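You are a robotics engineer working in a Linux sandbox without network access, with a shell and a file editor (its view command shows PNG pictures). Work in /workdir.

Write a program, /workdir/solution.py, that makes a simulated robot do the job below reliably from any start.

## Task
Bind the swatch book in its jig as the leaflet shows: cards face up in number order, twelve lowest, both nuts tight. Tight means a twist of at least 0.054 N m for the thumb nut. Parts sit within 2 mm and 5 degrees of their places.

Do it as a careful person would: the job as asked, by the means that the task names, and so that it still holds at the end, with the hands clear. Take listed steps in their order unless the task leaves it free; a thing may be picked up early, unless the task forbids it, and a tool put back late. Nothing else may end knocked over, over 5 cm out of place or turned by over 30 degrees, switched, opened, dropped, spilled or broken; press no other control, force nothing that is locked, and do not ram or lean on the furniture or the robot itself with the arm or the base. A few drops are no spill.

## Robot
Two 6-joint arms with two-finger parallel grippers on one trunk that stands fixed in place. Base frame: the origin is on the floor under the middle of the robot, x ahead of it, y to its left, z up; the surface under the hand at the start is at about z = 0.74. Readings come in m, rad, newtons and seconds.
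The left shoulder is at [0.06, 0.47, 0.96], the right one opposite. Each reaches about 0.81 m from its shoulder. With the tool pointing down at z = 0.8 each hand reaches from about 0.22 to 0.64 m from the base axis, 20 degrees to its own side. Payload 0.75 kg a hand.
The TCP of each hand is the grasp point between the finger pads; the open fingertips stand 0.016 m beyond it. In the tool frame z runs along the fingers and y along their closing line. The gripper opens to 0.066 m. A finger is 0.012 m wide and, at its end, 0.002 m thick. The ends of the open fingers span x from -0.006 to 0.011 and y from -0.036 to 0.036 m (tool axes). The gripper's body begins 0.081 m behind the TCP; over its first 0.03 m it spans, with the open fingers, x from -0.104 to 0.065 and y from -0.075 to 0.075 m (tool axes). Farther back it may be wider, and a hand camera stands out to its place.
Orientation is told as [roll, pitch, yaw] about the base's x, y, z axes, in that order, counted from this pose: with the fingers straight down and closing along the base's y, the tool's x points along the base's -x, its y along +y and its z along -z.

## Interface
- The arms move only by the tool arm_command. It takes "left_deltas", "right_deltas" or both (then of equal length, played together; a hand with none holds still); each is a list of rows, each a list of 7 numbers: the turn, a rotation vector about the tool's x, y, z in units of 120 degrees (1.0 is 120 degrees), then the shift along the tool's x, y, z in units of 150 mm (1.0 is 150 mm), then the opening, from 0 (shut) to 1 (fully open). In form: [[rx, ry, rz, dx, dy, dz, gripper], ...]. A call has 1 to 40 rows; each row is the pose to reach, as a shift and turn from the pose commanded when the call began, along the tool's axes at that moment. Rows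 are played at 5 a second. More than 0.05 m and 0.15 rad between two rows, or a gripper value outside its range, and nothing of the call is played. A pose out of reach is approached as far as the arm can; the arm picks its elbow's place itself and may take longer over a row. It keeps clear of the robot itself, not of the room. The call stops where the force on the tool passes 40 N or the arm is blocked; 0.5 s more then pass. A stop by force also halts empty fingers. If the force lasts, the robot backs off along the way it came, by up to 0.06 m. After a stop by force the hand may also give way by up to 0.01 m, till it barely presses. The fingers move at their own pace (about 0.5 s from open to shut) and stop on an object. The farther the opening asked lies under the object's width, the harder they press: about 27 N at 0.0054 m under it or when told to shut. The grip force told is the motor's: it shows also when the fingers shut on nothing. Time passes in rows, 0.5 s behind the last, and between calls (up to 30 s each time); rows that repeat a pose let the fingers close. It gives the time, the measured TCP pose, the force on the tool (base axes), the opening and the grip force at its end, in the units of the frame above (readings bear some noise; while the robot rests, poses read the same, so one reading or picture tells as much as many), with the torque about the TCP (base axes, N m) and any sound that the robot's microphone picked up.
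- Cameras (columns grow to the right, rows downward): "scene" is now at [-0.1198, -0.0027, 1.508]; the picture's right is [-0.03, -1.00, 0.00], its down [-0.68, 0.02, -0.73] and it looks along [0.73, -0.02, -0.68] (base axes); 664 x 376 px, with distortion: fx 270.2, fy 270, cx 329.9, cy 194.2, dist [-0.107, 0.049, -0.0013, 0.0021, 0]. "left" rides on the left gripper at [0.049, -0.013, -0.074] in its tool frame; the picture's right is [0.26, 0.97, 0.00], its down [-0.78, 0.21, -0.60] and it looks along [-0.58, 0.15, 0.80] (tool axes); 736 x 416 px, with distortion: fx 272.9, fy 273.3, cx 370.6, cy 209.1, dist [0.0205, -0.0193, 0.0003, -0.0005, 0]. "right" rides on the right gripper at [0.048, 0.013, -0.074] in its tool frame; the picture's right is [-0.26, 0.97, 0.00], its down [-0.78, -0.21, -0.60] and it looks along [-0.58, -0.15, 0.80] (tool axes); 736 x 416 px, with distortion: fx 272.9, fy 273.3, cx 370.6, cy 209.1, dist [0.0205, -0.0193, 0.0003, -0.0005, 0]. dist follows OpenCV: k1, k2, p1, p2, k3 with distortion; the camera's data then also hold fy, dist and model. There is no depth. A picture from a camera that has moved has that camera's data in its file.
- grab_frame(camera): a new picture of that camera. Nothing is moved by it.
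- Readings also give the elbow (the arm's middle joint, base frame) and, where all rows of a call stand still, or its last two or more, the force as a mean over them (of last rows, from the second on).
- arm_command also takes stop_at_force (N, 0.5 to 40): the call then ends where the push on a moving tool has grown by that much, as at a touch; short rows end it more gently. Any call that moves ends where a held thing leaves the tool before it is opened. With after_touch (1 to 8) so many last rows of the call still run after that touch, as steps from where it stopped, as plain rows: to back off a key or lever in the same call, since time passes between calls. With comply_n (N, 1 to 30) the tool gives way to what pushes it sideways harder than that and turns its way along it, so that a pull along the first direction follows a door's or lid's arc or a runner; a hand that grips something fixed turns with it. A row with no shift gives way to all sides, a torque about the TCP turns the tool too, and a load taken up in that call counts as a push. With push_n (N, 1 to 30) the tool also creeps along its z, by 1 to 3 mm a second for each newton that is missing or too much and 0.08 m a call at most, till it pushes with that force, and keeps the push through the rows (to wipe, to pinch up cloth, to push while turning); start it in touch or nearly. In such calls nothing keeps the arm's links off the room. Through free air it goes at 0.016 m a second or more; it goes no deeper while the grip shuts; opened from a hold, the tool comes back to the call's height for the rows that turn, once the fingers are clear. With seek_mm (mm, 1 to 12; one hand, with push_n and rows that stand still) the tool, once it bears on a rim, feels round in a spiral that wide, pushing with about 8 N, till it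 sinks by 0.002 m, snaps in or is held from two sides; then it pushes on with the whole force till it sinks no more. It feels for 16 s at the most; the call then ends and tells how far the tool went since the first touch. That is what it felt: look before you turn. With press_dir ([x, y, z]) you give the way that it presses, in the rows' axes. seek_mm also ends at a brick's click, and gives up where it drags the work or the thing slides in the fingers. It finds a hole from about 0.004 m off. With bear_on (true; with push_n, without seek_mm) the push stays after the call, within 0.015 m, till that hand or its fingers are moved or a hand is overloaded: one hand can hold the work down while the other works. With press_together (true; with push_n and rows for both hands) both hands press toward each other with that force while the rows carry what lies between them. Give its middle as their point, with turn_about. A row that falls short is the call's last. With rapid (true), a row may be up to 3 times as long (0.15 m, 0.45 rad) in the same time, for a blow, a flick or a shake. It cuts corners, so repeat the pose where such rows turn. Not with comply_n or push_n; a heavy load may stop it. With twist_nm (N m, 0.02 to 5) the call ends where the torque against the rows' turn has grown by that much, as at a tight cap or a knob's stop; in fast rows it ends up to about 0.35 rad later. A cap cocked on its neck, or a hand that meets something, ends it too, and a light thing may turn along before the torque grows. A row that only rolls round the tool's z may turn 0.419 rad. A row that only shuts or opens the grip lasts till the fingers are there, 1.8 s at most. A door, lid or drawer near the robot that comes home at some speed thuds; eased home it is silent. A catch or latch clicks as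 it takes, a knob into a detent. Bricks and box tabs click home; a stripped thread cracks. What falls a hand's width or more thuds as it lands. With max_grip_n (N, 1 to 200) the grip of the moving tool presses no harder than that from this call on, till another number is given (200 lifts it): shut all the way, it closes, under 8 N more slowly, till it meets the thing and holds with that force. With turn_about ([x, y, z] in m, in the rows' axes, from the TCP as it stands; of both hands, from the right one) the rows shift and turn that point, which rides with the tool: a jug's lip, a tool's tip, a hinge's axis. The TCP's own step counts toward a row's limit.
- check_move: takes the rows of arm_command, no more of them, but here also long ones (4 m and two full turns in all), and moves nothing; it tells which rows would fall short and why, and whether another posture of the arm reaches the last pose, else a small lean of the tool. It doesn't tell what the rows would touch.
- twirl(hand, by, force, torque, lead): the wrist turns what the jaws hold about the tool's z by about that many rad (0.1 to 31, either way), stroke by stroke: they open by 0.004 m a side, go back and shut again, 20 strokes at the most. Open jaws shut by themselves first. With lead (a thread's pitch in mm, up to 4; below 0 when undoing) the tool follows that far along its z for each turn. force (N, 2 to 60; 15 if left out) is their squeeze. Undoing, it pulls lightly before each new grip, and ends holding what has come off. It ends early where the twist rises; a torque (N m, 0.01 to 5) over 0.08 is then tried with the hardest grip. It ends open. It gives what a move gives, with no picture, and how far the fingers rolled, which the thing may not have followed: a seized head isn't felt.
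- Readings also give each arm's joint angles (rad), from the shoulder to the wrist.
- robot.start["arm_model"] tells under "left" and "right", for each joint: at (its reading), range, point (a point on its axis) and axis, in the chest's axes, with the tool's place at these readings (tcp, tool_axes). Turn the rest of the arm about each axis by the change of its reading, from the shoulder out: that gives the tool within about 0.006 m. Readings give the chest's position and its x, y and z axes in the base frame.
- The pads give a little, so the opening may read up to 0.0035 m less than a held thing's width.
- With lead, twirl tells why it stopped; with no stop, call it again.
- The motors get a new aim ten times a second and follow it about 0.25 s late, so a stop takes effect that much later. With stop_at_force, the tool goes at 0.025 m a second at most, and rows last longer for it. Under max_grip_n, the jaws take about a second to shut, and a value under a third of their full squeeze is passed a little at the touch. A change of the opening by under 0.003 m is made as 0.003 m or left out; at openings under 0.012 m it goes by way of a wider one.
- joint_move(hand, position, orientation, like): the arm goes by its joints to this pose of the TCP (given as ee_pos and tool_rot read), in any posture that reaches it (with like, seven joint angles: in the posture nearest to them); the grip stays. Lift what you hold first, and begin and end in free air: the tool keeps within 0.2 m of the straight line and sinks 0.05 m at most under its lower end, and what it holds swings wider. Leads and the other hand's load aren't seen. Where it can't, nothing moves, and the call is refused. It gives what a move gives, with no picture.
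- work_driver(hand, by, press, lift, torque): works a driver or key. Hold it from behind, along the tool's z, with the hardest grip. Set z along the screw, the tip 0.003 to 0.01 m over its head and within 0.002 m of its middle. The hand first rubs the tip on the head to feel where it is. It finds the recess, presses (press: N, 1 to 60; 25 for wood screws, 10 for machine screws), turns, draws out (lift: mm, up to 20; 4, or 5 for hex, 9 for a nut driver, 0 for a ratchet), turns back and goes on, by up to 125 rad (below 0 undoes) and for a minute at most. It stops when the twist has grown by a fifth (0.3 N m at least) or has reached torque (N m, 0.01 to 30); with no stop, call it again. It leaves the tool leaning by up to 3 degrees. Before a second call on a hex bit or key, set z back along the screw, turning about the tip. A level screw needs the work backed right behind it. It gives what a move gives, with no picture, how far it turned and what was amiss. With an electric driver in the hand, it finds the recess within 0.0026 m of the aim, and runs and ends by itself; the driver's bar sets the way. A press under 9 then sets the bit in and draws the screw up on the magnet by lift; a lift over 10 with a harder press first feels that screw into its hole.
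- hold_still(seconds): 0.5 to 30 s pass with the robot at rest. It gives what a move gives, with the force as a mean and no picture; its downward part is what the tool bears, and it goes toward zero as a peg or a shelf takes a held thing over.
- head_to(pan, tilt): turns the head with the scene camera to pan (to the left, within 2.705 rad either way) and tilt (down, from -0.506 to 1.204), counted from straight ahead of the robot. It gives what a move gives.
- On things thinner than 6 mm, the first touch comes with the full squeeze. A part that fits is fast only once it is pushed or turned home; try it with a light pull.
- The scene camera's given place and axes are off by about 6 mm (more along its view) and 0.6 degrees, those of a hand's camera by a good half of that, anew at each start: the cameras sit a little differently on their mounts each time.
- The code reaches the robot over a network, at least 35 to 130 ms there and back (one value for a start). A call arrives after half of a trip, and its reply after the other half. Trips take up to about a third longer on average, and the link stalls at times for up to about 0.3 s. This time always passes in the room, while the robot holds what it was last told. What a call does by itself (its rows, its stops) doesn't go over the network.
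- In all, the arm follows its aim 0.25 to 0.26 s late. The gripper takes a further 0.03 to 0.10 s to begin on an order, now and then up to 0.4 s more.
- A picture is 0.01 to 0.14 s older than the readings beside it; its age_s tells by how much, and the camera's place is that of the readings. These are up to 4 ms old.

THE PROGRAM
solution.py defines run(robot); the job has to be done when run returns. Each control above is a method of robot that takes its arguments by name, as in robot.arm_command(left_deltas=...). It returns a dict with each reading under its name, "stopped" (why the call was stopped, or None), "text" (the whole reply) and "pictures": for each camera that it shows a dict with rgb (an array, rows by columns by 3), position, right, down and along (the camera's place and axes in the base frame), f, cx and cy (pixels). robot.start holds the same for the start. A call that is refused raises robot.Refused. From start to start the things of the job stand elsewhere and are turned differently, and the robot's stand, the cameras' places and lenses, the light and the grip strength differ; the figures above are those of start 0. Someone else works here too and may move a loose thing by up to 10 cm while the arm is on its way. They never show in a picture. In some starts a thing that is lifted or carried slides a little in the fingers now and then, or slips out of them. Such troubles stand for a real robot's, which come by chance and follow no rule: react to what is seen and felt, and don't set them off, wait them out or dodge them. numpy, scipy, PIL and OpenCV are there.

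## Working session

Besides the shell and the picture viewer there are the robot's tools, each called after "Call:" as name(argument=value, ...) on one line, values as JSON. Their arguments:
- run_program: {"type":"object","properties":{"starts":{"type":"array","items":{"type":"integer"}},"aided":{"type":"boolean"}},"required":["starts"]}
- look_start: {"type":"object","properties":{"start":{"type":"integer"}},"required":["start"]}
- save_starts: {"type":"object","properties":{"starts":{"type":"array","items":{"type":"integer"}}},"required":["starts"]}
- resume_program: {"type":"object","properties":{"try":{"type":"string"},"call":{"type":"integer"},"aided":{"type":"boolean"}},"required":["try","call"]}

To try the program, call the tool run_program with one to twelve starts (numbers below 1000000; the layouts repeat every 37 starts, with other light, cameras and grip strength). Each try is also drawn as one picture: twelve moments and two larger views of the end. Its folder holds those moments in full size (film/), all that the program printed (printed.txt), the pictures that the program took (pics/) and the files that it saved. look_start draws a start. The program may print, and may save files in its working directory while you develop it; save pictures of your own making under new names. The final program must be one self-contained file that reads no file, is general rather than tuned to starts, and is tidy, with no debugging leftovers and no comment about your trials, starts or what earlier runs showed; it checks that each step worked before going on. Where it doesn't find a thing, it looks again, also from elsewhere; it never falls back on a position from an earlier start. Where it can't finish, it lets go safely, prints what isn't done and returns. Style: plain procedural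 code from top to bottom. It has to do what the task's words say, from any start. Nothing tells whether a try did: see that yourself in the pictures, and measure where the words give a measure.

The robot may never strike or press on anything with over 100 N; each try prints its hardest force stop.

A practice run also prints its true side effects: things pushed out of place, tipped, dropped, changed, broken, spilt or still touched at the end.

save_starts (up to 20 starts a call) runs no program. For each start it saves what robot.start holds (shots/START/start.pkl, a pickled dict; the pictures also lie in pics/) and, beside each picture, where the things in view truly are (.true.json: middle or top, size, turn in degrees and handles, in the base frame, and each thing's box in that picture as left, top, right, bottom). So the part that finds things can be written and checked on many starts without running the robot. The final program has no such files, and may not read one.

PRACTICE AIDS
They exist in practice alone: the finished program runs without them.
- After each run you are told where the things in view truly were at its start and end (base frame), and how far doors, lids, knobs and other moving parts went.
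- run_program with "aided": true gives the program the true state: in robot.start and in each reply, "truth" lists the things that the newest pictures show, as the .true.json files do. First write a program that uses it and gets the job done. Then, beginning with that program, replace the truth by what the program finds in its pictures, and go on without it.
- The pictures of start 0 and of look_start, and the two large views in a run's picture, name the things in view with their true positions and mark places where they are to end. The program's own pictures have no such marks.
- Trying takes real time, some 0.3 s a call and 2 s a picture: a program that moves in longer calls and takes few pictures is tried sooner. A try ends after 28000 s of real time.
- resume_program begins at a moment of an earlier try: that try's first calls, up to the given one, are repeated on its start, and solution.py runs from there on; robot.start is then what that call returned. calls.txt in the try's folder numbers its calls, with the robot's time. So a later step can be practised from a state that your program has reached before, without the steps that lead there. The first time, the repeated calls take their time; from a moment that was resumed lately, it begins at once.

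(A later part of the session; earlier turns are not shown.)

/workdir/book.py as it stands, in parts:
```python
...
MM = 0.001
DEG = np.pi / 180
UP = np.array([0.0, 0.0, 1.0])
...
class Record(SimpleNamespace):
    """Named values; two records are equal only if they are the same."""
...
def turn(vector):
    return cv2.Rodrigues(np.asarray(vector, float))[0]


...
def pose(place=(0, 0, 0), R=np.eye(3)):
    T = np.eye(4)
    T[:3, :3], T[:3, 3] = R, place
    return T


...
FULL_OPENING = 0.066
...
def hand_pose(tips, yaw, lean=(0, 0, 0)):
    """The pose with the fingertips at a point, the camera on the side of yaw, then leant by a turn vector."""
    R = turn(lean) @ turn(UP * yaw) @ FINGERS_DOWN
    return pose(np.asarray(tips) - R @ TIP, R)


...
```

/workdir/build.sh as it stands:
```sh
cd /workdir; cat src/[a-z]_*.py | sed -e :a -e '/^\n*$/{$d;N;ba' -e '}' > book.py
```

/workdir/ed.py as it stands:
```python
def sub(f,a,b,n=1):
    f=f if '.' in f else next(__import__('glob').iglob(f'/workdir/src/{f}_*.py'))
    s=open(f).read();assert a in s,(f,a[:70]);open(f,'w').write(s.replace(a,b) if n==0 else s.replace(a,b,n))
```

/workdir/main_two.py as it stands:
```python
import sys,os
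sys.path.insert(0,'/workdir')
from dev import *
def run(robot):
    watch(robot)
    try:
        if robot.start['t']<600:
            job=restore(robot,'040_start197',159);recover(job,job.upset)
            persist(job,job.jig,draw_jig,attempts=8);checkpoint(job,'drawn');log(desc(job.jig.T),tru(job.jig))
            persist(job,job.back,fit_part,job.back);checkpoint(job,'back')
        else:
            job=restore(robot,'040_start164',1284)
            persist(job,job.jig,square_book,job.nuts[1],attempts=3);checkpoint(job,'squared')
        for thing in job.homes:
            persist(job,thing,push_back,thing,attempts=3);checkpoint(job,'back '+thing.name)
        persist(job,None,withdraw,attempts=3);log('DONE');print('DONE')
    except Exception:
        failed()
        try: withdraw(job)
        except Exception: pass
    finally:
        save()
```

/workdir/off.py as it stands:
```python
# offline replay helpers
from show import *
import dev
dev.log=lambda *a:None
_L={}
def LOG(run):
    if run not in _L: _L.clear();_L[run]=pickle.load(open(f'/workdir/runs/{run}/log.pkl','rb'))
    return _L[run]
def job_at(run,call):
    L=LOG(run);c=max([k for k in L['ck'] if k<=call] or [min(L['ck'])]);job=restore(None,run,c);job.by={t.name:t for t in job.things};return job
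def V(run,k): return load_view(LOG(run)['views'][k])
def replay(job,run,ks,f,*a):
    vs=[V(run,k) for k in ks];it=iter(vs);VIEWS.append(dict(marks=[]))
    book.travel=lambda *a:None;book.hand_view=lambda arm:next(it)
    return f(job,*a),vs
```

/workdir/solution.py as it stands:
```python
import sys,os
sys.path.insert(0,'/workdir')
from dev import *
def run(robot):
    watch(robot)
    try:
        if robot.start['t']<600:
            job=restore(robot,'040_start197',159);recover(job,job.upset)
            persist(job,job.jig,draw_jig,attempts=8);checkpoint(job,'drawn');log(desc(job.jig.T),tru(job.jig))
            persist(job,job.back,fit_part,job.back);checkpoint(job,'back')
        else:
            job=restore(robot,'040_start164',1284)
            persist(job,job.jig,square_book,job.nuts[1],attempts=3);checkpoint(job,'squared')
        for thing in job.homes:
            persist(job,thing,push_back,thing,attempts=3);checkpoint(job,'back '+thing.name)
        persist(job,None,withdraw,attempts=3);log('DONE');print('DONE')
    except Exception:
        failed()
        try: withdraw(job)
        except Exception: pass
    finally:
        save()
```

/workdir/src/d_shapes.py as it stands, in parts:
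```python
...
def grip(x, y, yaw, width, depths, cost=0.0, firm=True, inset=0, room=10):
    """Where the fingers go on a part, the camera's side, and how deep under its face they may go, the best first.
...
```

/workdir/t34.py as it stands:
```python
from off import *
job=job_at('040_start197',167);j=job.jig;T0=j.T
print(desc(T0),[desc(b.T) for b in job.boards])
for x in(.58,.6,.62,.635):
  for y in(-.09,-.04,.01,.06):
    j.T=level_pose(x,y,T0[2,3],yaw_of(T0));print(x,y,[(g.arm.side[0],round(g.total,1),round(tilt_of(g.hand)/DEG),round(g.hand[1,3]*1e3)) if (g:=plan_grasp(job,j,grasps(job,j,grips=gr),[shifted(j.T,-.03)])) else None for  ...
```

Call:
resume_program(try="040_start197", call=159, aided=true)

```text
start 197: the program ran to its end; ended at 438 s after 65 calls; force stops 0; side effects: none; picture: runs/041_start197/film.png
truly, at the start (base frame, m): binding jig middle [0.535, -0.09, 0.757], turned -90.0 degrees; back cover middle [0.742, -0.407, 0.77], turned -160.0 degrees; lemon yellow swatch card middle [0.557, 0.136, 0.755], turned -95.0 degrees; ochre swatch card middle [0.49, -0.268, 0.755], turned -91.0 degrees; orange swatch card middle [0.407, 0.3, 0.755], turned -95.0 degrees; scarlet swatch card middle [0.639, 0.128, 0.755], turned -95.0 degrees; rose swatch card middle [0.569, -0.419, 0.755], turned -91.0 degrees; violet swatch card middle [0.489, 0.292, 0.755], turned -95.0 degrees; ultramarine swatch card middle [0.487, -0.418, 0.755], turned -91.0 degrees; turquoise swatch card middle [0.57, 0.285, 0.755], turned -95.0 degrees; sap green swatch card middle [0.394, 0.15, 0.755], turned -95.0 degrees; burnt sienna swatch card middle [0.572, -0.269, 0.755], turned -91.0 degrees; slate grey swatch card middle [0.652,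 0.278, 0.755], turned -95.0 degrees; lamp black swatch card middle [0.475, 0.143, 0.755], turned -95.0 degrees; front cover middle [0.654, -0.271, 0.755], turned -91.0 degrees; spine bar middle [0.428, 0.041, 0.742], turned 164.0 degrees
truly, at the end (base frame, m): binding jig middle [0.619, -0.05, 0.757], turned -91.0 degrees; back cover middle [0.742, -0.407, 0.77], turned -160.0 degrees; lemon yellow swatch card middle [0.557, 0.136, 0.755], turned -95.0 degrees; ochre swatch card middle [0.49, -0.268, 0.755], turned -91.0 degrees; orange swatch card middle [0.407, 0.3, 0.755], turned -95.0 degrees; scarlet swatch card middle [0.639, 0.128, 0.755], turned -95.0 degrees; rose swatch card middle [0.569, -0.419, 0.755], turned -91.0 degrees; violet swatch card middle [0.489, 0.292, 0.755], turned -95.0 degrees; ultramarine swatch card middle [0.487, -0.418, 0.755], turned -91.0 degrees; turquoise swatch card middle [0.57, 0.285, 0.755], turned -95.0 degrees; sap green swatch card middle [0.394, 0.15, 0.755], turned -95.0 degrees; burnt sienna swatch card middle [0.572, -0.269, 0.755], turned -91.0 degrees; slate grey swatch card middle [0.652, 0.278, 0.755], turned -95.0 degrees; lamp black swatch card middle [0.475, 0.143, 0.755], turned -95.0 degrees; front cover middle [0.654, -0.271, 0.755], turned -91.0 degrees; spine bar middle [0.405, -0.211, 0.748], turned 89.0 degrees
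there is no way to take the jig; trying again
there is no way to take the jig; trying again
there is no way to take the jig; trying again
there is no way to take the jig; trying again
there is no way to take the jig; trying again
there is no way to take the jig; trying again
there is no way to take the jig; trying again
book.Trouble: there is no way to take the jig
```

Call:
resume_program(try="040_start164", call=1284, aided=true)

```text
start 164: the program ran to its end; ended at 2185 s after 104 calls; force stops 0; side effects: none; picture: runs/042_start164/film.png
truly, at the start (base frame, m): binding jig middle [0.535, 0.01, 0.757], turned -90.0 degrees; back cover middle [0.713, -0.391, 0.77], turned -90.0 degrees; lemon yellow swatch card middle [0.55, 0.233, 0.755], turned -91.0 degrees; ochre swatch card middle [0.486, -0.202, 0.755], turned -91.0 degrees; orange swatch card middle [0.388, 0.385, 0.755], turned -91.0 degrees; scarlet swatch card middle [0.632, 0.232, 0.755], turned -91.0 degrees; rose swatch card middle [0.564, -0.354, 0.755], turned -91.0 degrees; violet swatch card middle [0.47, 0.384, 0.755], turned -91.0 degrees; ultramarine swatch card middle [0.482, -0.352, 0.755], turned -91.0 degrees; turquoise swatch card middle [0.552, 0.383, 0.755], turned -91.0 degrees; sap green swatch card middle [0.386, 0.235, 0.755], turned -91.0 degrees; burnt sienna swatch card middle [0.568, -0.204, 0.755], turned -91.0 degrees; slate grey swatch card middle [0.634, 0.382, 0.755], turned -91.0 degrees; lamp black swatch card middle [0.468, 0.234, 0.755], turned -91.0 degrees; front cover middle [0.65, -0.206, 0.755], turned -91.0 degrees; spine bar middle [0.533, -0.441, 0.745], turned -75.0 degrees
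truly, at the end (base frame, m): binding jig middle [0.534, 0.038, 0.757], turned -87.0 degrees; back cover middle [0.533, 0.038, 0.795], turned -87.0 degrees; lemon yellow swatch card middle [0.534, 0.038, 0.804], turned -86.0 degrees; ochre swatch card middle [0.534, 0.038, 0.801], turned -86.0 degrees; orange swatch card middle [0.533, 0.038, 0.798], turned -86.0 degrees; scarlet swatch card middle [0.534, 0.038, 0.795], turned -86.0 degrees; rose swatch card middle [0.534, 0.038, 0.793], turned -86.0 degrees; violet swatch card middle [0.534, 0.038, 0.79], turned -87.0 degrees; ultramarine swatch card middle [0.534, 0.038, 0.787], turned -87.0 degrees; turquoise swatch card middle [0.532, 0.038, 0.784], turned -88.0 degrees; sap green swatch card middle [0.532, 0.038, 0.781], turned -88.0 degrees; burnt sienna swatch card middle [0.532, 0.038, 0.778], turned -88.0 degrees; slate grey swatch card middle [0.533, 0.038, 0.775], turned -87.0 degrees; lamp black swatch card middle [0.533, 0.038, 0.772], turned -87.0 degrees; front cover middle [0.534, 0.038, 0.807], turned -86.0 degrees; spine bar middle [0.53, 0.092, 0.811], turned -87.0 degrees
DONE
```

```bash
cd /workdir && cut -c1-200 runs/041_start197/log.txt | head -30; echo; cut -c1-250 runs/042_start164/log.txt | grep -v "^\[.*sight" | head -40
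```

```text
[159 0s r219 v-1] CHECKPOINT upset real 219s
[163 317s r227 v1] close jig 0.97 s0.97/0.97/0.87 [618.31 -53.66  17.78] y88.6 t0.3  true [619. -50.  17.] y89.0 t0
[167 325s r234 v3] close jig 0.91 s0.96/0.96/0.87 [619.35 -54.05  17.56] y88.6 t0.6  true [619. -50.  17.] y89.0 t0
[167 325s r234 v3] TROUBLE there is no way to take the jig; trying again
[167 325s r234 v3] CHECKPOINT upset real 234s
[171 332s r242 v5] close jig 0.97 s0.97/0.97/0.78 [618.39 -53.94  17.55] y88.7 t0.1  true [619. -50.  17.] y89.0 t0
[175 340s r248 v7] close jig 0.96 s0.97/0.97/0.87 [617.78 -53.65  18.32] y88.7 t0.2  true [619. -50.  17.] y89.0 t0
[175 340s r248 v7] TROUBLE there is no way to take the jig; trying again
[175 340s r248 v7] CHECKPOINT upset real 248s
[179 348s r256 v9] close jig 0.95 s0.95/0.95/0.88 [618.58 -53.74  17.24] y88.6 t0.4  true [619. -50.  17.] y89.0 t0
[183 356s r263 v11] close jig 0.97 s0.98/0.98/0.88 [618.38 -53.77  17.89] y88.6 t0.3  true [619. -50.  17.] y89.0 t0
[183 356s r263 v11] TROUBLE there is no way to take the jig; trying again
[183 356s r263 v11] CHECKPOINT upset real 263s
[187 364s r270 v13] close jig 0.97 s0.97/0.97/0.82 [618.07 -53.86  18.31] y88.6 t0.2  true [619. -50.  17.] y89.0 t0
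[191 371s r278 v15] close jig 0.97 s0.97/0.97/0.84 [617.71 -53.69  18.25] y88.6 t0.4  true [619. -50.  17.] y89.0 t0
[191 371s r278 v15] TROUBLE there is no way to take the jig; trying again
[191 371s r278 v15] CHECKPOINT upset real 278s
[195 380s r285 v17] close jig 0.98 s0.98/0.98/0.88 [618.64 -53.82  17.83] y88.7 t0.4  true [619. -50.  17.] y89.0 t0
[199 387s r292 v19] close jig 0.98 s0.98/0.98/0.80 [617.68 -53.55  18.24] y88.7 t0.3  true [619. -50.  17.] y89.0 t0
[199 387s r292 v19] TROUBLE there is no way to take the jig; trying again
[199 387s r292 v19] CHECKPOINT upset real 292s
[203 395s r299 v21] close jig 0.96 s0.97/0.97/0.88 [617.97 -53.82  17.88] y88.5 t0.5  true [619. -50.  17.] y89.0 t0
[207 403s r306 v23] close jig 0.96 s0.97/0.97/0.81 [618.24 -53.66  17.69] y88.7 t0.2  true [619. -50.  17.] y89.0 t0
[207 403s r306 v23] TROUBLE there is no way to take the jig; trying again
[207 403s r306 v23] CHECKPOINT upset real 306s
[211 411s r314 v25] close jig 0.97 s0.97/0.97/0.83 [618.42 -53.78  17.78] y88.6 t0.1  true [619. -50.  17.] y89.0 t0
[215 418s r321 v27] close jig 0.97 s0.97/0.97/0.82 [618.08 -53.82  17.96] y88.7 t0.2  true [619. -50.  17.] y89.0 t0
[215 418s r321 v27] TROUBLE there is no way to take the jig; trying again
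[215 418s r321 v27] CHECKPOINT upset real 321s
[219 426s r328 v29] close jig 0.97 s0.97/0.97/0.83 [618.25 -53.85  18.04] y88.6 t0.3  true [619. -50.  17.] y89.0 t0

[1289 1996s r3559 v1] POCKET [ 6.69  1.4  -3.2 ] [ 3.58 -0.01  6.42] UP  true [412.  27.  71.] y89.0 t3  true [419.  28.  17.] y95.0 t0
[1289 1996s r3559 v1] TAKE front cover left cost0.1 lean0 at [ 25.   0. -42.] w56 o66
[1294 2007s r3566 v2] settle 2 calls [-0.53 -0.1  -0.5 ]
[1295 2011s r3569 v2] lower 1 [ 0.33 -0.17  0.14]
[1303 2020s r3650 v2] settle 7 calls [ 0.04 -0.14 -0.54]
[1304 2022s r3666 v2] lower 1 [-0.78  0.78 -2.52]
[1310 2036s r3686 v4] POCKET [-1.36 -0.2  -0.  ] [ 0.    0.   -1.45]   true [420.  29.  67.] y96.0 t0  true [419.  29.  17.] y95.0 t0
[1310 2036s r3686 v4] TAKE front cover left cost2.6 lean0 at [ 25.   0. -42.] w56 o66
[1318 2049s r3695 v5] settle 5 calls [-0.17 -0.01  0.76]
[1319 2054s r3698 v5] lower 1 [ 0.54 -0.83 -0.71]
[1329 2064s r3796 v5] slow left 1.4 1.3 1.4 1.8 1.1 1.0 0.9 0.9 0.8 q [[-0.08, 0.45, -0.17, 0.17, -0.18, 0.28], [-0.08, 0.38, -0.07, 0.17, -0.21, 0.17], [-0.09, 0.27, 0.13, 0.17, -0.3, 0.1], [0.04, 0.14, 0.15, -0.19, 0.07, 0.02], [0.02, 0.13, 0.09, -
[1329 2064s r3796 v5] settle 9 calls [-0.29  0.57  1.37]
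[1335 2078s r3813 v7] POCKET [-1.27  0.23  0.  ] [ 0.    0.   -0.32]   true [419.  29.  67.] y95.0 t0  true [418.  30.  17.] y94.0 t0
[1335 2078s r3813 v7] TAKE front cover left cost2.6 lean0 at [ 25.   0. -42.] w56 o66
[1342 2090s r3822 v8] settle 4 calls [ 0.2  -0.77  0.38]
[1343 2095s r3825 v8] lower 1 [ 0.19 -0.92 -0.11]
[1346 2098s r3853 v8] settle 2 calls [-0.4   0.06 -0.4 ]
[1352 2113s r3880 v10] POCKET [-0.71 -0.34  0.  ] [ 0.    0.   -0.56]   true [417.  31.  67.] y95.0 t0  true [417.  30.  17.] y94.0 t0
[1352 2113s r3880 v10] CHECKPOINT squared real 3880s
[1356 2122s r3888 v12] close front cover 0.94 s0.94/0.94/0.84 [424.37  34.17  68.5 ] y95.1 t0.0  true [417.  31.  67.] y95.0 t0
[1356 2122s r3888 v12] TAKE jig left cost1.1 lean20 at [ 0.   72.   -8.39] w60 o60
[1360 2130s r3894 v12] lower 1 [-0.29 -0.38  0.19]
[1363 2138s r3957 v12] shove [122.55   0.  ] [123.94  -1.2 ]
[1368 2150s r3971 v14] close front cover 0.00 s0.61/0.70/0.83 [0.54 0.03 0.81]  true [534.  38.  67.] y94.0 t0
[1372 2158s r3978 v16] close front cover 0.78 s0.78/0.90/0.90 [540.95  41.06  68.5 ] y93.7 t0.0  true [534.  38.  67.] y94.0 t0
[1372 2158s r3978 v16] CHECKPOINT back jig real 3978s
[1375 2163s r3983 v17] BOARD right board [0. 0.] 0.0
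[1375 2163s r3983 v17] TAKE right board right cost1.0 lean0 at [-30. -41.   2.] w8 o26
[1379 2171s r3988 v17] lower 1 [-0.76  0.47  0.18]
[1383 2177s r3995 v17] shove [64.31 -3.7 ] [63.08 -1.09]
[1385 2180s r3997 v17] CHECKPOINT back right board real 3997s
[1388 2185s r4001 v17] DONE
```

```bash
cd /workdir && python - <<'E'
from ed import sub
sub('d','''def grip(x, y, yaw, width, depths, cost=0.0, firm=True, inset=0, room=10):
    """Where the fingers go on a part, the camera's side, and how deep under its face they may go, the best first.

    Only a firm grip serves to put the part into the book.  The tips go on by the inset; room is how much wider they open.
    """
    return Record(at=np.array([x, y, 0.0]) * MM, yaw=yaw * DEG, width=width * MM, depths=np.array(depths) * MM, cost=cost,
                  firm=firm, inset=inset * MM, opening=min((width + room) * MM, FULL_OPENING))
''','''def grip(x, y, yaw, width, depths, cost=0.0, firm=True, inset=0, room=10, slant=0):
    """Where the fingers go on a part, the camera's side, and how deep under its face they may go, the best first.

    Only a firm grip serves to put the part into the book.  The tips go on by the inset; room is how much wider they open.
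    The hand slants toward the part's x.
    """
    return Record(at=np.array([x, y, 0.0]) * MM, yaw=yaw * DEG, width=width * MM, depths=np.array(depths) * MM, cost=cost,
                  firm=firm, inset=inset * MM, opening=min((width + room) * MM, FULL_OPENING),
                  slant=turn((0, slant * DEG, 0)))
''')
sub('d','''JIG_ENDS = [[grip(x, y, yaw, 5, (-11.5,), y / 20, room=18) for y in (0, 12, 22) for yaw in (90, 270)]
            for x in (69.5, -69.5)]             # on the pocket's two end walls
''','''JIG_ENDS = [[grip(69.5 * end, y, yaw, 5, (-11.5,), (y + slant) / 20, room=18, slant=slant * end)    # on the end walls
             for y in (0, 12, 22) for yaw in (90, 270) for slant in (0, 10, 20)] for end in (1, -1)]
''')
sub('g','''            hand = hand_pose(hold.at + UP * (4.7 * MM * abs(np.sin(lean)) - depth), hold.yaw, across * lean)
            hand = hand @ pose(UP * hold.inset)
''','''            tips = pose(hold.at + UP * (4.7 * MM * abs(np.sin(lean)) - depth), hold.slant)
            hand = tips @ hand_pose(np.zeros(3), hold.yaw, across * lean) @ pose(UP * hold.inset)
''')
E
awk 'length>124{print FILENAME": "$0}' src/*.py; sh build.sh; sed -i 's/for x in(.58,.6,.62,.635)/for x in(.6,.62,.635)/; s/round(g.total,1)/round(float(g.total),1)/' t34.py; time python t34.py
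```

```text
[618.06 -53.78  17.62] y88.7 t0.1 ['[525.28 210.59   6.  ] y84.3 t0.0', '[ 526.88 -347.35    6.  ] y88.3 t0.0']
0.6 -0.09 [('r', 5.1, 30, 0), ('l', 6.3, 40, 28), ('r', 0.9, 20, 2)]
0.6 -0.04 [None, ('l', 3.6, 36, 17), ('r', 1.5, 25, 1)]
0.6 0.01 [None, ('l', 2.3, 28, 2), ('r', 2.5, 32, 3)]
0.6 0.06 [None, ('l', 1.4, 22, 2), ('r', 4.7, 36, 27)]
0.62 -0.09 [None, ('l', 8.0, 48, 30), ('r', 1.4, 25, 3)]
0.62 -0.04 [None, ('l', 4.7, 36, 27), ('r', 2.1, 28, 2)]
0.62 0.01 [None, ('l', 3.0, 32, 15), ('r', 3.5, 32, 25)]
0.62 0.06 [None, ('l', 1.9, 27, 3), ('r', 5.9, 36, 27)]
0.635 -0.09 [None, None, ('r', 1.9, 27, 3)]
0.635 -0.04 [None, ('l', 5.6, 40, 28), ('r', 2.5, 32, 3)]
0.635 0.01 [None, ('l', 3.5, 36, 5), ('r', 4.4, 36, 5)]
0.635 0.06 [None, ('l', 2.4, 32, 3), ('r', 6.8, 40, 28)]
real	0m4.795s
user	0m4.496s
sys	0m0.193s
```

```bash
cd /workdir && cp main_two.py solution.py
```

```text
(no output)
```

Call:
resume_program(try="040_start197", call=159, aided=true)

```text
start 197: the program ran to its end; ended at 598 s after 156 calls; force stops 0; side effects: none; picture: runs/043_start197/film.png
truly, at the start (base frame, m): binding jig middle [0.535, -0.09, 0.757], turned -90.0 degrees; back cover middle [0.742, -0.407, 0.77], turned -160.0 degrees; lemon yellow swatch card middle [0.557, 0.136, 0.755], turned -95.0 degrees; ochre swatch card middle [0.49, -0.268, 0.755], turned -91.0 degrees; orange swatch card middle [0.407, 0.3, 0.755], turned -95.0 degrees; scarlet swatch card middle [0.639, 0.128, 0.755], turned -95.0 degrees; rose swatch card middle [0.569, -0.419, 0.755], turned -91.0 degrees; violet swatch card middle [0.489, 0.292, 0.755], turned -95.0 degrees; ultramarine swatch card middle [0.487, -0.418, 0.755], turned -91.0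 degrees; turquoise swatch card middle [0.57, 0.285, 0.755], turned -95.0 degrees; sap green swatch card middle [0.394, 0.15, 0.755], turned -95.0 degrees; burnt sienna swatch card middle [0.572, -0.269, 0.755], turned -91.0 degrees; slate grey swatch card middle [0.652, 0.278, 0.755], turned -95.0 degrees; lamp black swatch card middle [0.475, 0.143, 0.755], turned -95.0 degrees; front cover middle [0.654, -0.271, 0.755], turned -91.0 degrees; spine bar middle [0.428, 0.041, 0.742], turned 164.0 degrees
truly, at the end (base frame, m): binding jig middle [0.622, -0.037, 0.757], turned -87.0 degrees; back cover middle [0.621, -0.037, 0.795], turned -87.0 degrees; lemon yellow swatch card middle [0.557, 0.136, 0.755], turned -95.0 degrees; ochre swatch card middle [0.49, -0.268, 0.755], turned -91.0 degrees; orange swatch card middle [0.407, 0.3, 0.755], turned -95.0 degrees; scarlet swatch card middle [0.639, 0.128, 0.755], turned -95.0 degrees; rose swatch card middle [0.569, -0.419, 0.755], turned -91.0 degrees; violet swatch card middle [0.489, 0.292, 0.755], turned -95.0 degrees; ultramarine swatch card middle [0.487, -0.418, 0.755], turned -91.0 degrees; turquoise swatch card middle [0.57, 0.285, 0.755], turned -95.0 degrees; sap green swatch card middle [0.394, 0.15, 0.755], turned -95.0 degrees; burnt sienna swatch card middle [0.572, -0.269, 0.755], turned -91.0 degrees; slate grey swatch card middle [0.652, 0.278, 0.755], turned -95.0 degrees; lamp black swatch card middle [0.475, 0.143, 0.755], turned -95.0 degrees; front cover middle [0.654, -0.271, 0.755], turned -91.0 degrees; spine bar middle [0.405, -0.211, 0.748], turned 89.0 degrees
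DONE
```

```bash
cd /workdir && cut -c1-170 runs/043_start197/log.txt | grep -E "TAKE|shove|TROUBLE|close jig|CHECK" | head -40
```

```text
[159 0s r0 v-1] CHECKPOINT upset real 0s
[163 317s r7 v1] close jig 0.97 s0.97/0.97/0.80 [618.13 -53.5   17.99] y88.7 t0.2  true [619. -50.  17.] y89.0 t0
[167 324s r14 v3] close jig 0.97 s0.97/0.97/0.79 [617.32 -53.14  18.39] y88.8 t0.3  true [619. -50.  17.] y89.0 t0
[167 324s r14 v3] TAKE jig left cost5.2 lean40 at [69.5 22.  14.2] w5 o23
[181 342s r29 v3] shove [-30.   0.] [-30.8    3.41]
[187 353s r39 v5] close jig 0.96 s0.96/0.96/0.67 [596.49 -45.71  17.78] y96.5 t0.3  true [597. -42.  17.] y97.0 t0
[187 353s r39 v5] TAKE jig right cost1.8 lean27 at [-69.5    0.    13.49] w5 o23
[197 372s r55 v5] shove [-30.   0.] [-27.24  -3.97]
[204 386s r66 v7] close jig 0.98 s0.98/0.98/0.62 [575.3  -48.71  18.01] y92.6 t0.3  true [576. -45.  17.] y93.0 t0
[208 394s r73 v9] close jig 0.97 s0.98/0.98/0.64 [575.34 -48.86  17.94] y92.6 t0.3  true [576. -45.  17.] y93.0 t0
[208 394s r73 v9] TAKE jig right cost5.5 lean35 at [-35.    0.    4.2] w48 o66
[220 421s r95 v9] shove [-155.    0.] [-158.21    0.4 ]
[227 436s r107 v11] close jig 1.00 s1.00/1.00/0.59 [416.74 -47.85  17.73] y91.6 t0.2  true [417. -46.  17.] y92.0 t0
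[231 444s r114 v13] close jig 0.99 s0.99/0.99/0.56 [416.59 -47.99  17.93] y91.5 t0.3  true [417. -46.  17.] y92.0 t0
[231 444s r114 v13] TAKE jig right cost0.1 lean0 at [0.  0.  1.5] w48 o66
[240 463s r132 v13] shove [-45.   0.] [-47.03  -0.75]
[247 479s r143 v15] close jig 0.84 s0.92/0.92/0.72 [369.32 -49.03  18.37] y91.1 t0.4  true [369. -47.  17.] y92.0 t0
[247 479s r143 v15] CHECKPOINT drawn real 143s
[247 479s r147 v15] TAKE back cover right cost9.7 lean35 at [-10.    0.   -0.3] w56 o66
[270 516s r183 v19] TAKE back cover right cost1.1 lean5 at [55.05  0.   16.46] w41 o63
[293 550s r215 v24] CHECKPOINT back real 215s
[297 559s r223 v26] TAKE jig right cost2.4 lean25 at [ 0.   72.   -8.01] w60 o60
[309 586s r247 v26] shove [252.62   0.  ] [259.87  -1.32]
[314 594s r254 v28] CHECKPOINT back jig real 254s
```

```bash
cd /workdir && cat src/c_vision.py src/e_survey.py
```

```text
# ---------------------------------------------------------------- pictures

CONTRAST = 0.04                                 # a channel's change per pixel that counts as a clear edge

# One finger in the tool frame, y counted from its inner face: three straight edges and the corners of its hull.
FINGER_EDGES = np.array([[[8.9, 3.5, 13.1], [14.3, 14.2, -12.8]], [[0.0, -0.1, 15.4], [6.0, -0.1, 15.4]],
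                         [[-17.4, 4.3, -30.0], [-2.9, 0.3, 10.5]]]) * MM
FINGER_HULLS = [np.array([[8.3, 2.3, 16], [8.3, 0, 16], [-1, 0, 16], [22, 31, -53], [-27, 0, -62], [22, 0, -53]]) * MM,
                np.array([[25, 0, -45], [30, 0, -53], [26, 28, -45], [31, 28, -53], [0, 36, -75], [-27, 0, -62],
                          [5, 0, -80]]) * MM]


def make_view(picture, T):
    rgb = picture["rgb"].astype(np.float32)
    return Record(lens=picture, T=T, rgb=rgb, free=np.ones(rgb.shape[:2], np.uint8), channels={})


def hand_view(arm):
    """A picture from the hand's camera, with the fingers masked out."""
    view = make_view(arm.robot.grab_frame(camera=arm.side)["pictures"][arm.side], arm.T @ arm.mount)
    view.arm, view.q, view.tool, view.opening = arm, arm.q, arm.T, arm.opening
    for hull, side in itertools.product(FINGER_HULLS, (1, -1)):
        mask_out(view, apply(arm.T, (hull + (0, arm.opening / 2, 0)) * (1, side, 1)), 4)
    return view


def project(view, points):
    """Pixels of points in the base frame."""
    p = (points - view.T[:3, 3]) @ view.T[:3, :3]
    x, y = (p[..., k] / np.maximum(p[..., 2], 1e-3) for k in (0, 1))
    lens = view.lens
    k1, k2, p1, p2, k3 = lens["dist"]
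    r = np.minimum(x * x + y * y, 3.0)
    radial = 1 + r * (k1 + r * (k2 + r * k3))
    xc, yc = np.clip(x, -2, 2), np.clip(y, -2, 2)
    u = lens["cx"] + lens["f"] * (x * radial + 2 * p1 * xc * yc + p2 * (r + 2 * xc * xc))
    v = lens["cy"] + lens["fy"] * (y * radial + 2 * p2 * xc * yc + p1 * (r + 2 * yc * yc))
    return np.clip(np.stack([u, v], -1), -2e4, 2e4)


def sample(image, pixels):
    """Values of an image at a two-dimensional array of pixels; zero outside it."""
    if not pixels.size:
        return np.zeros(pixels.shape[:2] + image.shape[2:])
    return cv2.remap(image, pixels.astype(np.float32), None, cv2.INTER_LINEAR)


def mask_out(view, corners, margin):
    """Mark the convex body with these corners as hiding what is behind it."""
    points = np.concatenate([a + np.linspace(0, 1, 8)[:, None] * (b - a) for a, b in itertools.combinations(corners, 2)])
    points = points[(points - view.T[:3, 3]) @ view.T[:3, 2] > 5 * MM]
    if len(points):
        hull = cv2.convexHull(project(view, points).round().astype(np.int32))
        cv2.fillConvexPoly(view.free, hull, 0)
        cv2.polylines(view.free, [hull], True, 0, 2 * margin)


def channel(view, name):
    """The picture in colour, or as one number a pixel in which a material stands out as high."""
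    if name not in view.channels:
        smooth = cv2.GaussianBlur(view.rgb, (0, 0), 0.7) / 255
        r, g, b = cv2.split(smooth)
        view.channels[name] = {"colour": lambda: smooth,
                               "white": lambda: np.minimum(np.minimum(r, g), b),
                               "dark": lambda: 1 - np.maximum(np.maximum(r, g), b),
                               "navy": lambda: 1.5 * (b - r) / (b + r + 0.12),
                               "only navy": lambda: np.clip(channel(view, "navy"), 0.15, 0.45),
                               "red": lambda: 2.5 * (r - g) / (r + g + 0.12),
                               "brass": lambda: (g - b) / (g + b + 0.12)}[name]()
    return view.channels[name]


def unhidden(view, pixels):
    return sample(view.free.astype(np.float32), pixels) > 0.99


def patch(view, name, T, box):
    """A channel's values over a rectangle of a part's face, as far as that is in sight."""
    x, y = np.meshgrid(np.linspace(*box[:2], 24), np.linspace(*box[2:], 12))
    pixels = project(view, apply(T, np.stack([x, y, 0 * x], -1)))
    return sample(channel(view, name), pixels)[unhidden(view, pixels)]


# ---------------------------------------------------------------- finding a shape in a picture

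def find_pattern(view, shape, name, centre, span):
    """Match a shape's pattern in a channel as seen from above, on the level of a centre and within span of it.

    Gives the poses that match, the best first.
    """
    grid, yaws = shape.grid, shape.yaws
    half = int(shape.radius / grid) + 1
    xs, ys = (centre[k] + grid * np.arange(-int(span / grid) - half, int(span / grid) + half + 1) for k in (0, 1))
    pixels = project(view, np.stack(np.broadcast_arrays(xs[:, None], ys[None], centre[2]), -1))
    seen = unhidden(view, pixels).astype(np.float32)
    image = sample(channel(view, name), pixels) * seen
    u, v = np.mgrid[-half:half + 1, -half:half + 1] * grid
    scores = []
    for yaw in yaws:
        value, weight = shape.pattern(u * np.cos(yaw) + v * np.sin(yaw), v * np.cos(yaw) - u * np.sin(yaw))
        n, a, aa, b, bb, ab = (cv2.matchTemplate(i, (weight * k).astype(np.float32), cv2.TM_CCORR) for i, k in (
            (seen, 1), (image, 1), (image * image, 1), (seen, value), (seen, value * value), (image, value)))
        n = np.maximum(n, 1.0)
        spread = (aa - a * a / n + n * CONTRAST ** 2) * (bb - b * b / n + n * 0.003)
        scores.append((ab - a * b / n) / np.sqrt(np.maximum(spread, 1e-9)) * np.minimum(1, n / weight.sum() / 0.5))
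    best, which = np.max(scores, 0), np.argmax(scores, 0)
    size = 2 * (half // 3) + 1
    peaks = np.argwhere((best == cv2.dilate(best, np.ones((size, size)))) & (best > 0.3))
    return [level_pose(xs[i + half], ys[j + half], centre[2], yaws[which[i, j]])
            for i, j in sorted(peaks, key=lambda peak: -best[tuple(peak)])]


def line_edge(a, b, spacing=3 * MM):
    """Points and directions along an edge.  Seen from the camera, the higher values lie to an edge's left."""
    a, b = np.asarray(a, float), np.asarray(b, float)
    count = max(2, int(norm(b - a) / spacing))
    return np.hstack([a + (np.arange(count)[:, None] + 0.5) / count * (b - a), np.tile(unit(b - a), (count, 1))])


def ring_edge(centre, radius, count):
    angle = np.linspace(0, 2 * np.pi, count, endpoint=False)[:, None]
    out = np.hstack([np.cos(angle), np.sin(angle), 0 * angle])
    return np.hstack([centre + radius * out, np.cross(UP, out)])


def cylinder_edges(top, radius, height, eye, count):
    """The outline of an upright cylinder as seen from an eye."""
    ring, down = ring_edge(top, radius, count), UP * height
    near = ((ring[:, :2] - top[:2]) * (eye[:2] - ring[:, :2])).sum(1) > 0
    ring[near, :3] -= down
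    spacing = 2 * np.pi * radius / count * norm(eye - top) / max(norm((eye - top)[:2]), 1 * MM)
    side = radius * unit(np.cross(UP, eye - top))
    if spacing > height / 2:
        return ring
    return np.vstack([ring, line_edge(top - side, top - side - down, spacing),
                      line_edge(top + side - down, top + side, spacing)])


def box_edges(x0, x1, y0, y1, z=0.0, eye=None, depth=0.0, spacing=3 * MM):
    """The rim of a rectangle; with an eye, the outline of the box of that depth under it."""
    corners = np.array([[x1, y0, z], [x1, y1, z], [x0, y1, z], [x0, y0, z]])
    edges = []
    for a, b in zip(corners, np.roll(corners, -1, 0)):
        near = eye is not None and np.cross(b - a, UP) @ (eye - a) > 0
        edges.append(line_edge(a - UP * depth * near, b - UP * depth * near, spacing))
    return np.vstack(edges)


def flipped(edges):
    return edges * (1, 1, 1, -1, -1, -1)


def measure_edges(view, name, edges, T, radius):
    """Look for edges in a channel, within a radius of where pose T has them.

    Gives, for the points in sight, their places in the shape, their pixels as found, their normals and strengths.
    """
    at = project(view, apply(T, edges[:, :3]))
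    along = unit(project(view, apply(T, edges[:, :3] + 0.1 * MM * edges[:, 3:])) - at)
    normal = np.stack([along[:, 1], -along[:, 0]], 1)
    offsets = np.arange(-radius - 1, radius + 1.01, 0.5)
    pixels = at[:, None] + normal[:, None] * offsets[:, None]
    free, profile = unhidden(view, pixels), sample(channel(view, name), pixels)
    slope = profile[:, 2:] - profile[:, :-2]
    slope = (norm(slope, axis=2) if name == "colour" else slope) * (free[:, 2:] & free[:, :-2]) / CONTRAST
    nearness = 1 - 0.6 * (offsets[2:-2] / radius) ** 2
    crest = (slope[:, 1:-1] >= slope[:, :-2]) & (slope[:, 1:-1] >= slope[:, 2:])
    k = (np.tanh(slope[:, 1:-1] / 3) * crest * nearness).argmax(1) + 1
    low, peak, high = (slope[np.arange(len(k)), k + d] for d in (-1, 0, 1))
    offset = offsets[k + 1] + np.clip(0.25 * (low - high) / np.minimum(low - 2 * peak + high, -1e-6), -0.5, 0.5)
    middle = len(offsets) // 2
    seen = free[:, middle - 3:middle + 4].all(1)
    return Record(view=view, points=edges[seen, :3], pixels=(at + normal * offset[:, None])[seen], normals=normal[seen],
                  strength=(peak * crest[np.arange(len(k)), k - 1])[seen], count=len(edges))


def fit_edges(views, shape, guess, doubt, close=False, axes=np.eye(3)):
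    """The pose that lays the shape's edges on those in the views.

    doubt is the guess's standard error along and about the axes.
    The result also tells what share of the edges is in sight, what share of those was found, and the fit's information.
    Of three kinds of edges one may be missing.  Close by, edges are sought farther off and any kind may be out of sight.
    """
    T, kinds = guess, len(shape.channels)
    swell = np.zeros(kinds)                     # by how many pixels each channel's high areas spread
    frame = block_diag(axes, axes, np.eye(kinds))
    prior = frame @ np.diag(np.r_[doubt, [0.4] * kinds] ** -2.0) @ frame.T
    for radius in (14, 9, 5, 3, 2, 2) if close else (8, 5, 3, 2, 2):
        found = [measure_edges(view, name, edges, T, radius) for view in views
                 for name, edges in zip(shape.channels, shape.edges(apply(inv(T), view.T[:3, 3])))]
        strength = np.concatenate([f.strength for f in found])
        kind = np.eye(kinds)[np.concatenate([np.full(len(f.points), k % kinds) for k, f in enumerate(found)])]
        if len(strength) < 6:
            return Record(T=guess, seen=0.0, support=0.0, information=prior[:6, :6])

        def misses(T):
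            return kind @ swell + np.concatenate([((project(f.view, apply(T, f.points)) - f.pixels) * f.normals).sum(1)
                                                  for f in found])

        miss = misses(T)
        J = np.column_stack([(misses(nudged(T, step)) - miss) / 1e-5 for step in 1e-5 * np.eye(6)] + [kind])
        for scale in (radius / 2, radius / 3, radius / 4):
            weight = np.clip(strength, 0, 1) ** 2 / (1 + (miss / scale) ** 2) ** 2 / (2 * scale) ** 2
            information = J.T @ (J * weight[:, None])
            step = -np.linalg.solve(information + prior, J.T @ (weight * miss) + prior @ np.r_[difference(T, guess), swell])
            T, swell = nudged(T, step), swell + step[6:]
            miss = misses(T)
    good = (np.abs(miss) < 1.0 + 0.4 * (close or len(views) > 1)) & (strength > 0.5)
    support = np.sort((good @ kind + 1 + 3 * close) / (kind.sum(0) + 2 + 2 * close))[kinds // 3]
    return Record(T=T, seen=len(good) / sum(f.count for f in found),
                  support=(support + good.mean()) / 2 if close else support,
                  information=inv(inv(information + prior)[:6, :6]) - prior[:6, :6])


# ---------------------------------------------------------------- survey: the cards' places and the arms' errors

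# The swatch of cards 1 to 12 as the leaflet shows it, as a share of the card's white.
SWATCH_COLOURS = np.array([[1.0, 1.0, 0.39], [0.92, 0.73, 0.29], [1.0, 0.57, 0.29], [0.97, 0.26, 0.28],
                           [1.0, 0.66, 0.79], [0.62, 0.34, 0.78], [0.22, 0.32, 0.83], [0.31, 0.86, 0.88],
                           [0.37, 0.67, 0.29], [0.63, 0.35, 0.25], [0.76, 0.78, 0.83], [0.3, 0.29, 0.31]])
ERROR_SIZES = np.r_[[6 * MM] * 3, [0.6 * DEG] * 3, [1.5 * DEG] * 6, [4 * MM] * 3, [0.25 * DEG] * 3]


def view_pose(arm, point, yaw, distance, lean=(0, 0, 0)):
    """A pose from which the hand's camera sees a point clear of the fingers."""
    R = turn(lean) @ turn(UP * yaw) @ FINGERS_DOWN
    return leant_into_reach(arm, pose(point - R @ (0.049 - 0.36 * distance, 0, distance - 0.074), R), np.asarray(point))


def swatch_colour(view, T):
    """A card's swatch as a share of its white; None if too little of it is in sight."""
    swatch, face = (patch(view, "colour", T, box) for box in (rectangle(12, -5, 48, 30), rectangle(15, 0, 70, 53)))
    return np.median(swatch, 0) / np.percentile(face, 85, axis=0) if len(swatch) > 100 else None


def colour_miss(colour, swatch):
    """How far a colour is from a swatch, whatever the exposure has done to its depth."""
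    return norm(colour - swatch ** np.linspace(0.9, 2.6, 18)[:, None], axis=1).min()


def sighting(view, fit, floor, **more):
    """A fitted pose in the camera's frame, with the matrix that turns a miss in its own axes into standard errors."""
    axes = np.kron(np.eye(2), fit.T[:3, :3])
    spread = axes.T @ inv(fit.information + np.eye(6)) @ axes + np.diag(np.repeat(floor, 3) ** 2)
    return Record(T=inv(view.T) @ fit.T, scale=np.linalg.cholesky(inv(spread)).T, **more)


def sight_fingers(arm):
    """Measure the camera's place on its hand by the outline of the fingers, before another background if need be."""
    for place in (arm.T, shifted(arm.T, x=0.12), shifted(arm.T, z=0.08)):
        move(arm, place)
        view, shape = make_view(hand_view(arm).lens, arm.nominal_mount), finger_shape(arm.opening)
        fits = [fit_edges([view], shape, pose(shift), [6 * MM] * 3 + [0.25 * DEG] * 3, True)
                for shift in itertools.product(np.array([0, -5, 5, -10, 10]) * MM, repeat=3)]
        fit = max(fits, key=lambda fit: fit.support)
        if fit.support > 0.8:
            break
    else:
        raise Trouble(f"the {arm.side} camera does not show its fingers")
    arm.fingers, arm.sightings = sighting(view, fit, (0.05 * MM, 0.1 * DEG)), []
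    set_errors(arm, np.r_[np.zeros(12), difference(inv(arm.fingers.T), arm.nominal_mount)])


def sight_cards(view, cards):
    """Add the cards in a view to the arm's sightings, and those not seen before to the list of cards."""
    for guess in find_pattern(view, CARD, "white", (*view.T[:2, 3], ON_RAILS), 0.4)[:18]:
        fit = fit_edges([view], CARD, guess, [10 * MM] * 3 + [5 * DEG] * 3)
        colour, ray = swatch_colour(view, fit.T), view.T[:3, 3] - fit.T[:3, 3]
        if fit.support < 0.8 or fit.seen < 0.6 or colour is None or norm(ray) > 0.5 or unit(ray)[2] < 0.5:
            continue
        costs = [norm(card.T[:2, 3] - fit.T[:2, 3]) / 0.1 + norm(card.colours[0] - colour) / 0.5 for card in cards]
        if min(costs, default=1) >= 1:
            cards.append(Record(T=level_pose(*fit.T[:2, 3], ON_RAILS, yaw_of(fit.T)), colours=[]))
            costs.append(0)
        cards[np.argmin(costs)].colours.append(colour)
        view.arm.sightings.append(sighting(view, fit, (0.2 * MM, 0.1 * DEG), q=tuple(view.q), card=np.argmin(costs)))


def calibrate(arms, cards):
    """Find the arms' errors and the cards' places that explain all sightings.  Gives the typical misfit."""
    def miss(seen, T):
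        D = inv(seen.T) @ T
        error = seen.scale @ np.r_[D[:3, 3], cv2.Rodrigues(D[:3, :3])[0][:, 0]]
        return error / (1 + error @ error / 30) ** 0.25

    def misses(unknowns):
        result = []
        for card, (x, y, yaw) in zip(cards, unknowns[18 * len(arms):].reshape(-1, 3)):
            card.T = level_pose(x, y, ON_RAILS, yaw)
        for arm, errors in zip(arms, unknowns[:18 * len(arms)].reshape(-1, 18)):
            set_errors(arm, errors)
            cameras = {q: inv(true_pose(arm, q) @ arm.mount) for q in {seen.q for seen in arm.sightings}}
            result += [errors / ERROR_SIZES, miss(arm.fingers, inv(arm.mount))]
            result += [miss(seen, cameras[seen.q] @ cards[seen.card].T) for seen in arm.sightings]
        return np.concatenate(result)

    first = np.concatenate([arm.errors for arm in arms] + [(*card.T[:2, 3], yaw_of(card.T)) for card in cards])
    misfit = misses(least_squares(misses, first, x_scale=0.01, ftol=1e-3, max_nfev=12).x)
    for arm in arms:
        take_reading(arm, arm.reply)
    return np.sqrt(np.mean(misfit ** 2))


def survey(arms):
    """Look at the cards from many postures.  Gives their poses by number and leaves the arms calibrated."""
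    cards = []

    def look(arm, *place):
        move(arm, view_pose(arm, *place))
        sight_cards(hand_view(arm), cards)

    for arm in arms:
        park(arm)
        sight_fingers(arm)
    for arm in arms:
        side = np.sign(arm.shoulder[1])
        for x, y in ((0.38, 0.3), (0.28, 0.2), (0.46, 0.15)):
            look(arm, (x, side * y, ON_RAILS), np.pi, 0.32)
            calibrate(arms, cards)
        if not cards:
            raise Trouble("no cards are in sight")
        places = np.array([card.T[:3, 3] for card in cards])
        middle = places[np.argsort(-side * places[:, 1])[:4]].mean(0)
        for x, y, yaw, distance, lean in ((-.04, -.12, 90, .22, (0, 0)), (.02, -.06, 90, .17, (20, 0)),
                                          (-.06, .0, 90, .16, (-20, 10)), (.0, .0, 135, .25, (0, -25)),
                                          (-.06, .0, 180, .15, (0, 15)), (.0, -.04, 235, .2, (15, -10)),
                                          (-.04, -.08, 270, .17, (-15, 0))):
            look(arm, middle + (x, side * y, 0), yaw * DEG, distance, np.r_[lean, 0] * DEG)
        for beyond, yaw in ((0.36, 180), (0.42, 180 - side * 45)):      # cards that the other arm sees too
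            look(arm, (middle[0] - 0.05, middle[1] - side * beyond, ON_RAILS), yaw * DEG, 0.25)
        if calibrate(arms, cards) > 2.0:
            raise Trouble(f"the {arm.side} arm's pictures do not agree with its readings")
        park(arm)
    colours = np.array([np.median(card.colours, 0) for card in cards])
    found, numbers = linear_sum_assignment(norm(colours[:, None] - SWATCH_COLOURS, axis=2))
    return {number + 1: cards[k].T for k, number in zip(found, numbers)}
```

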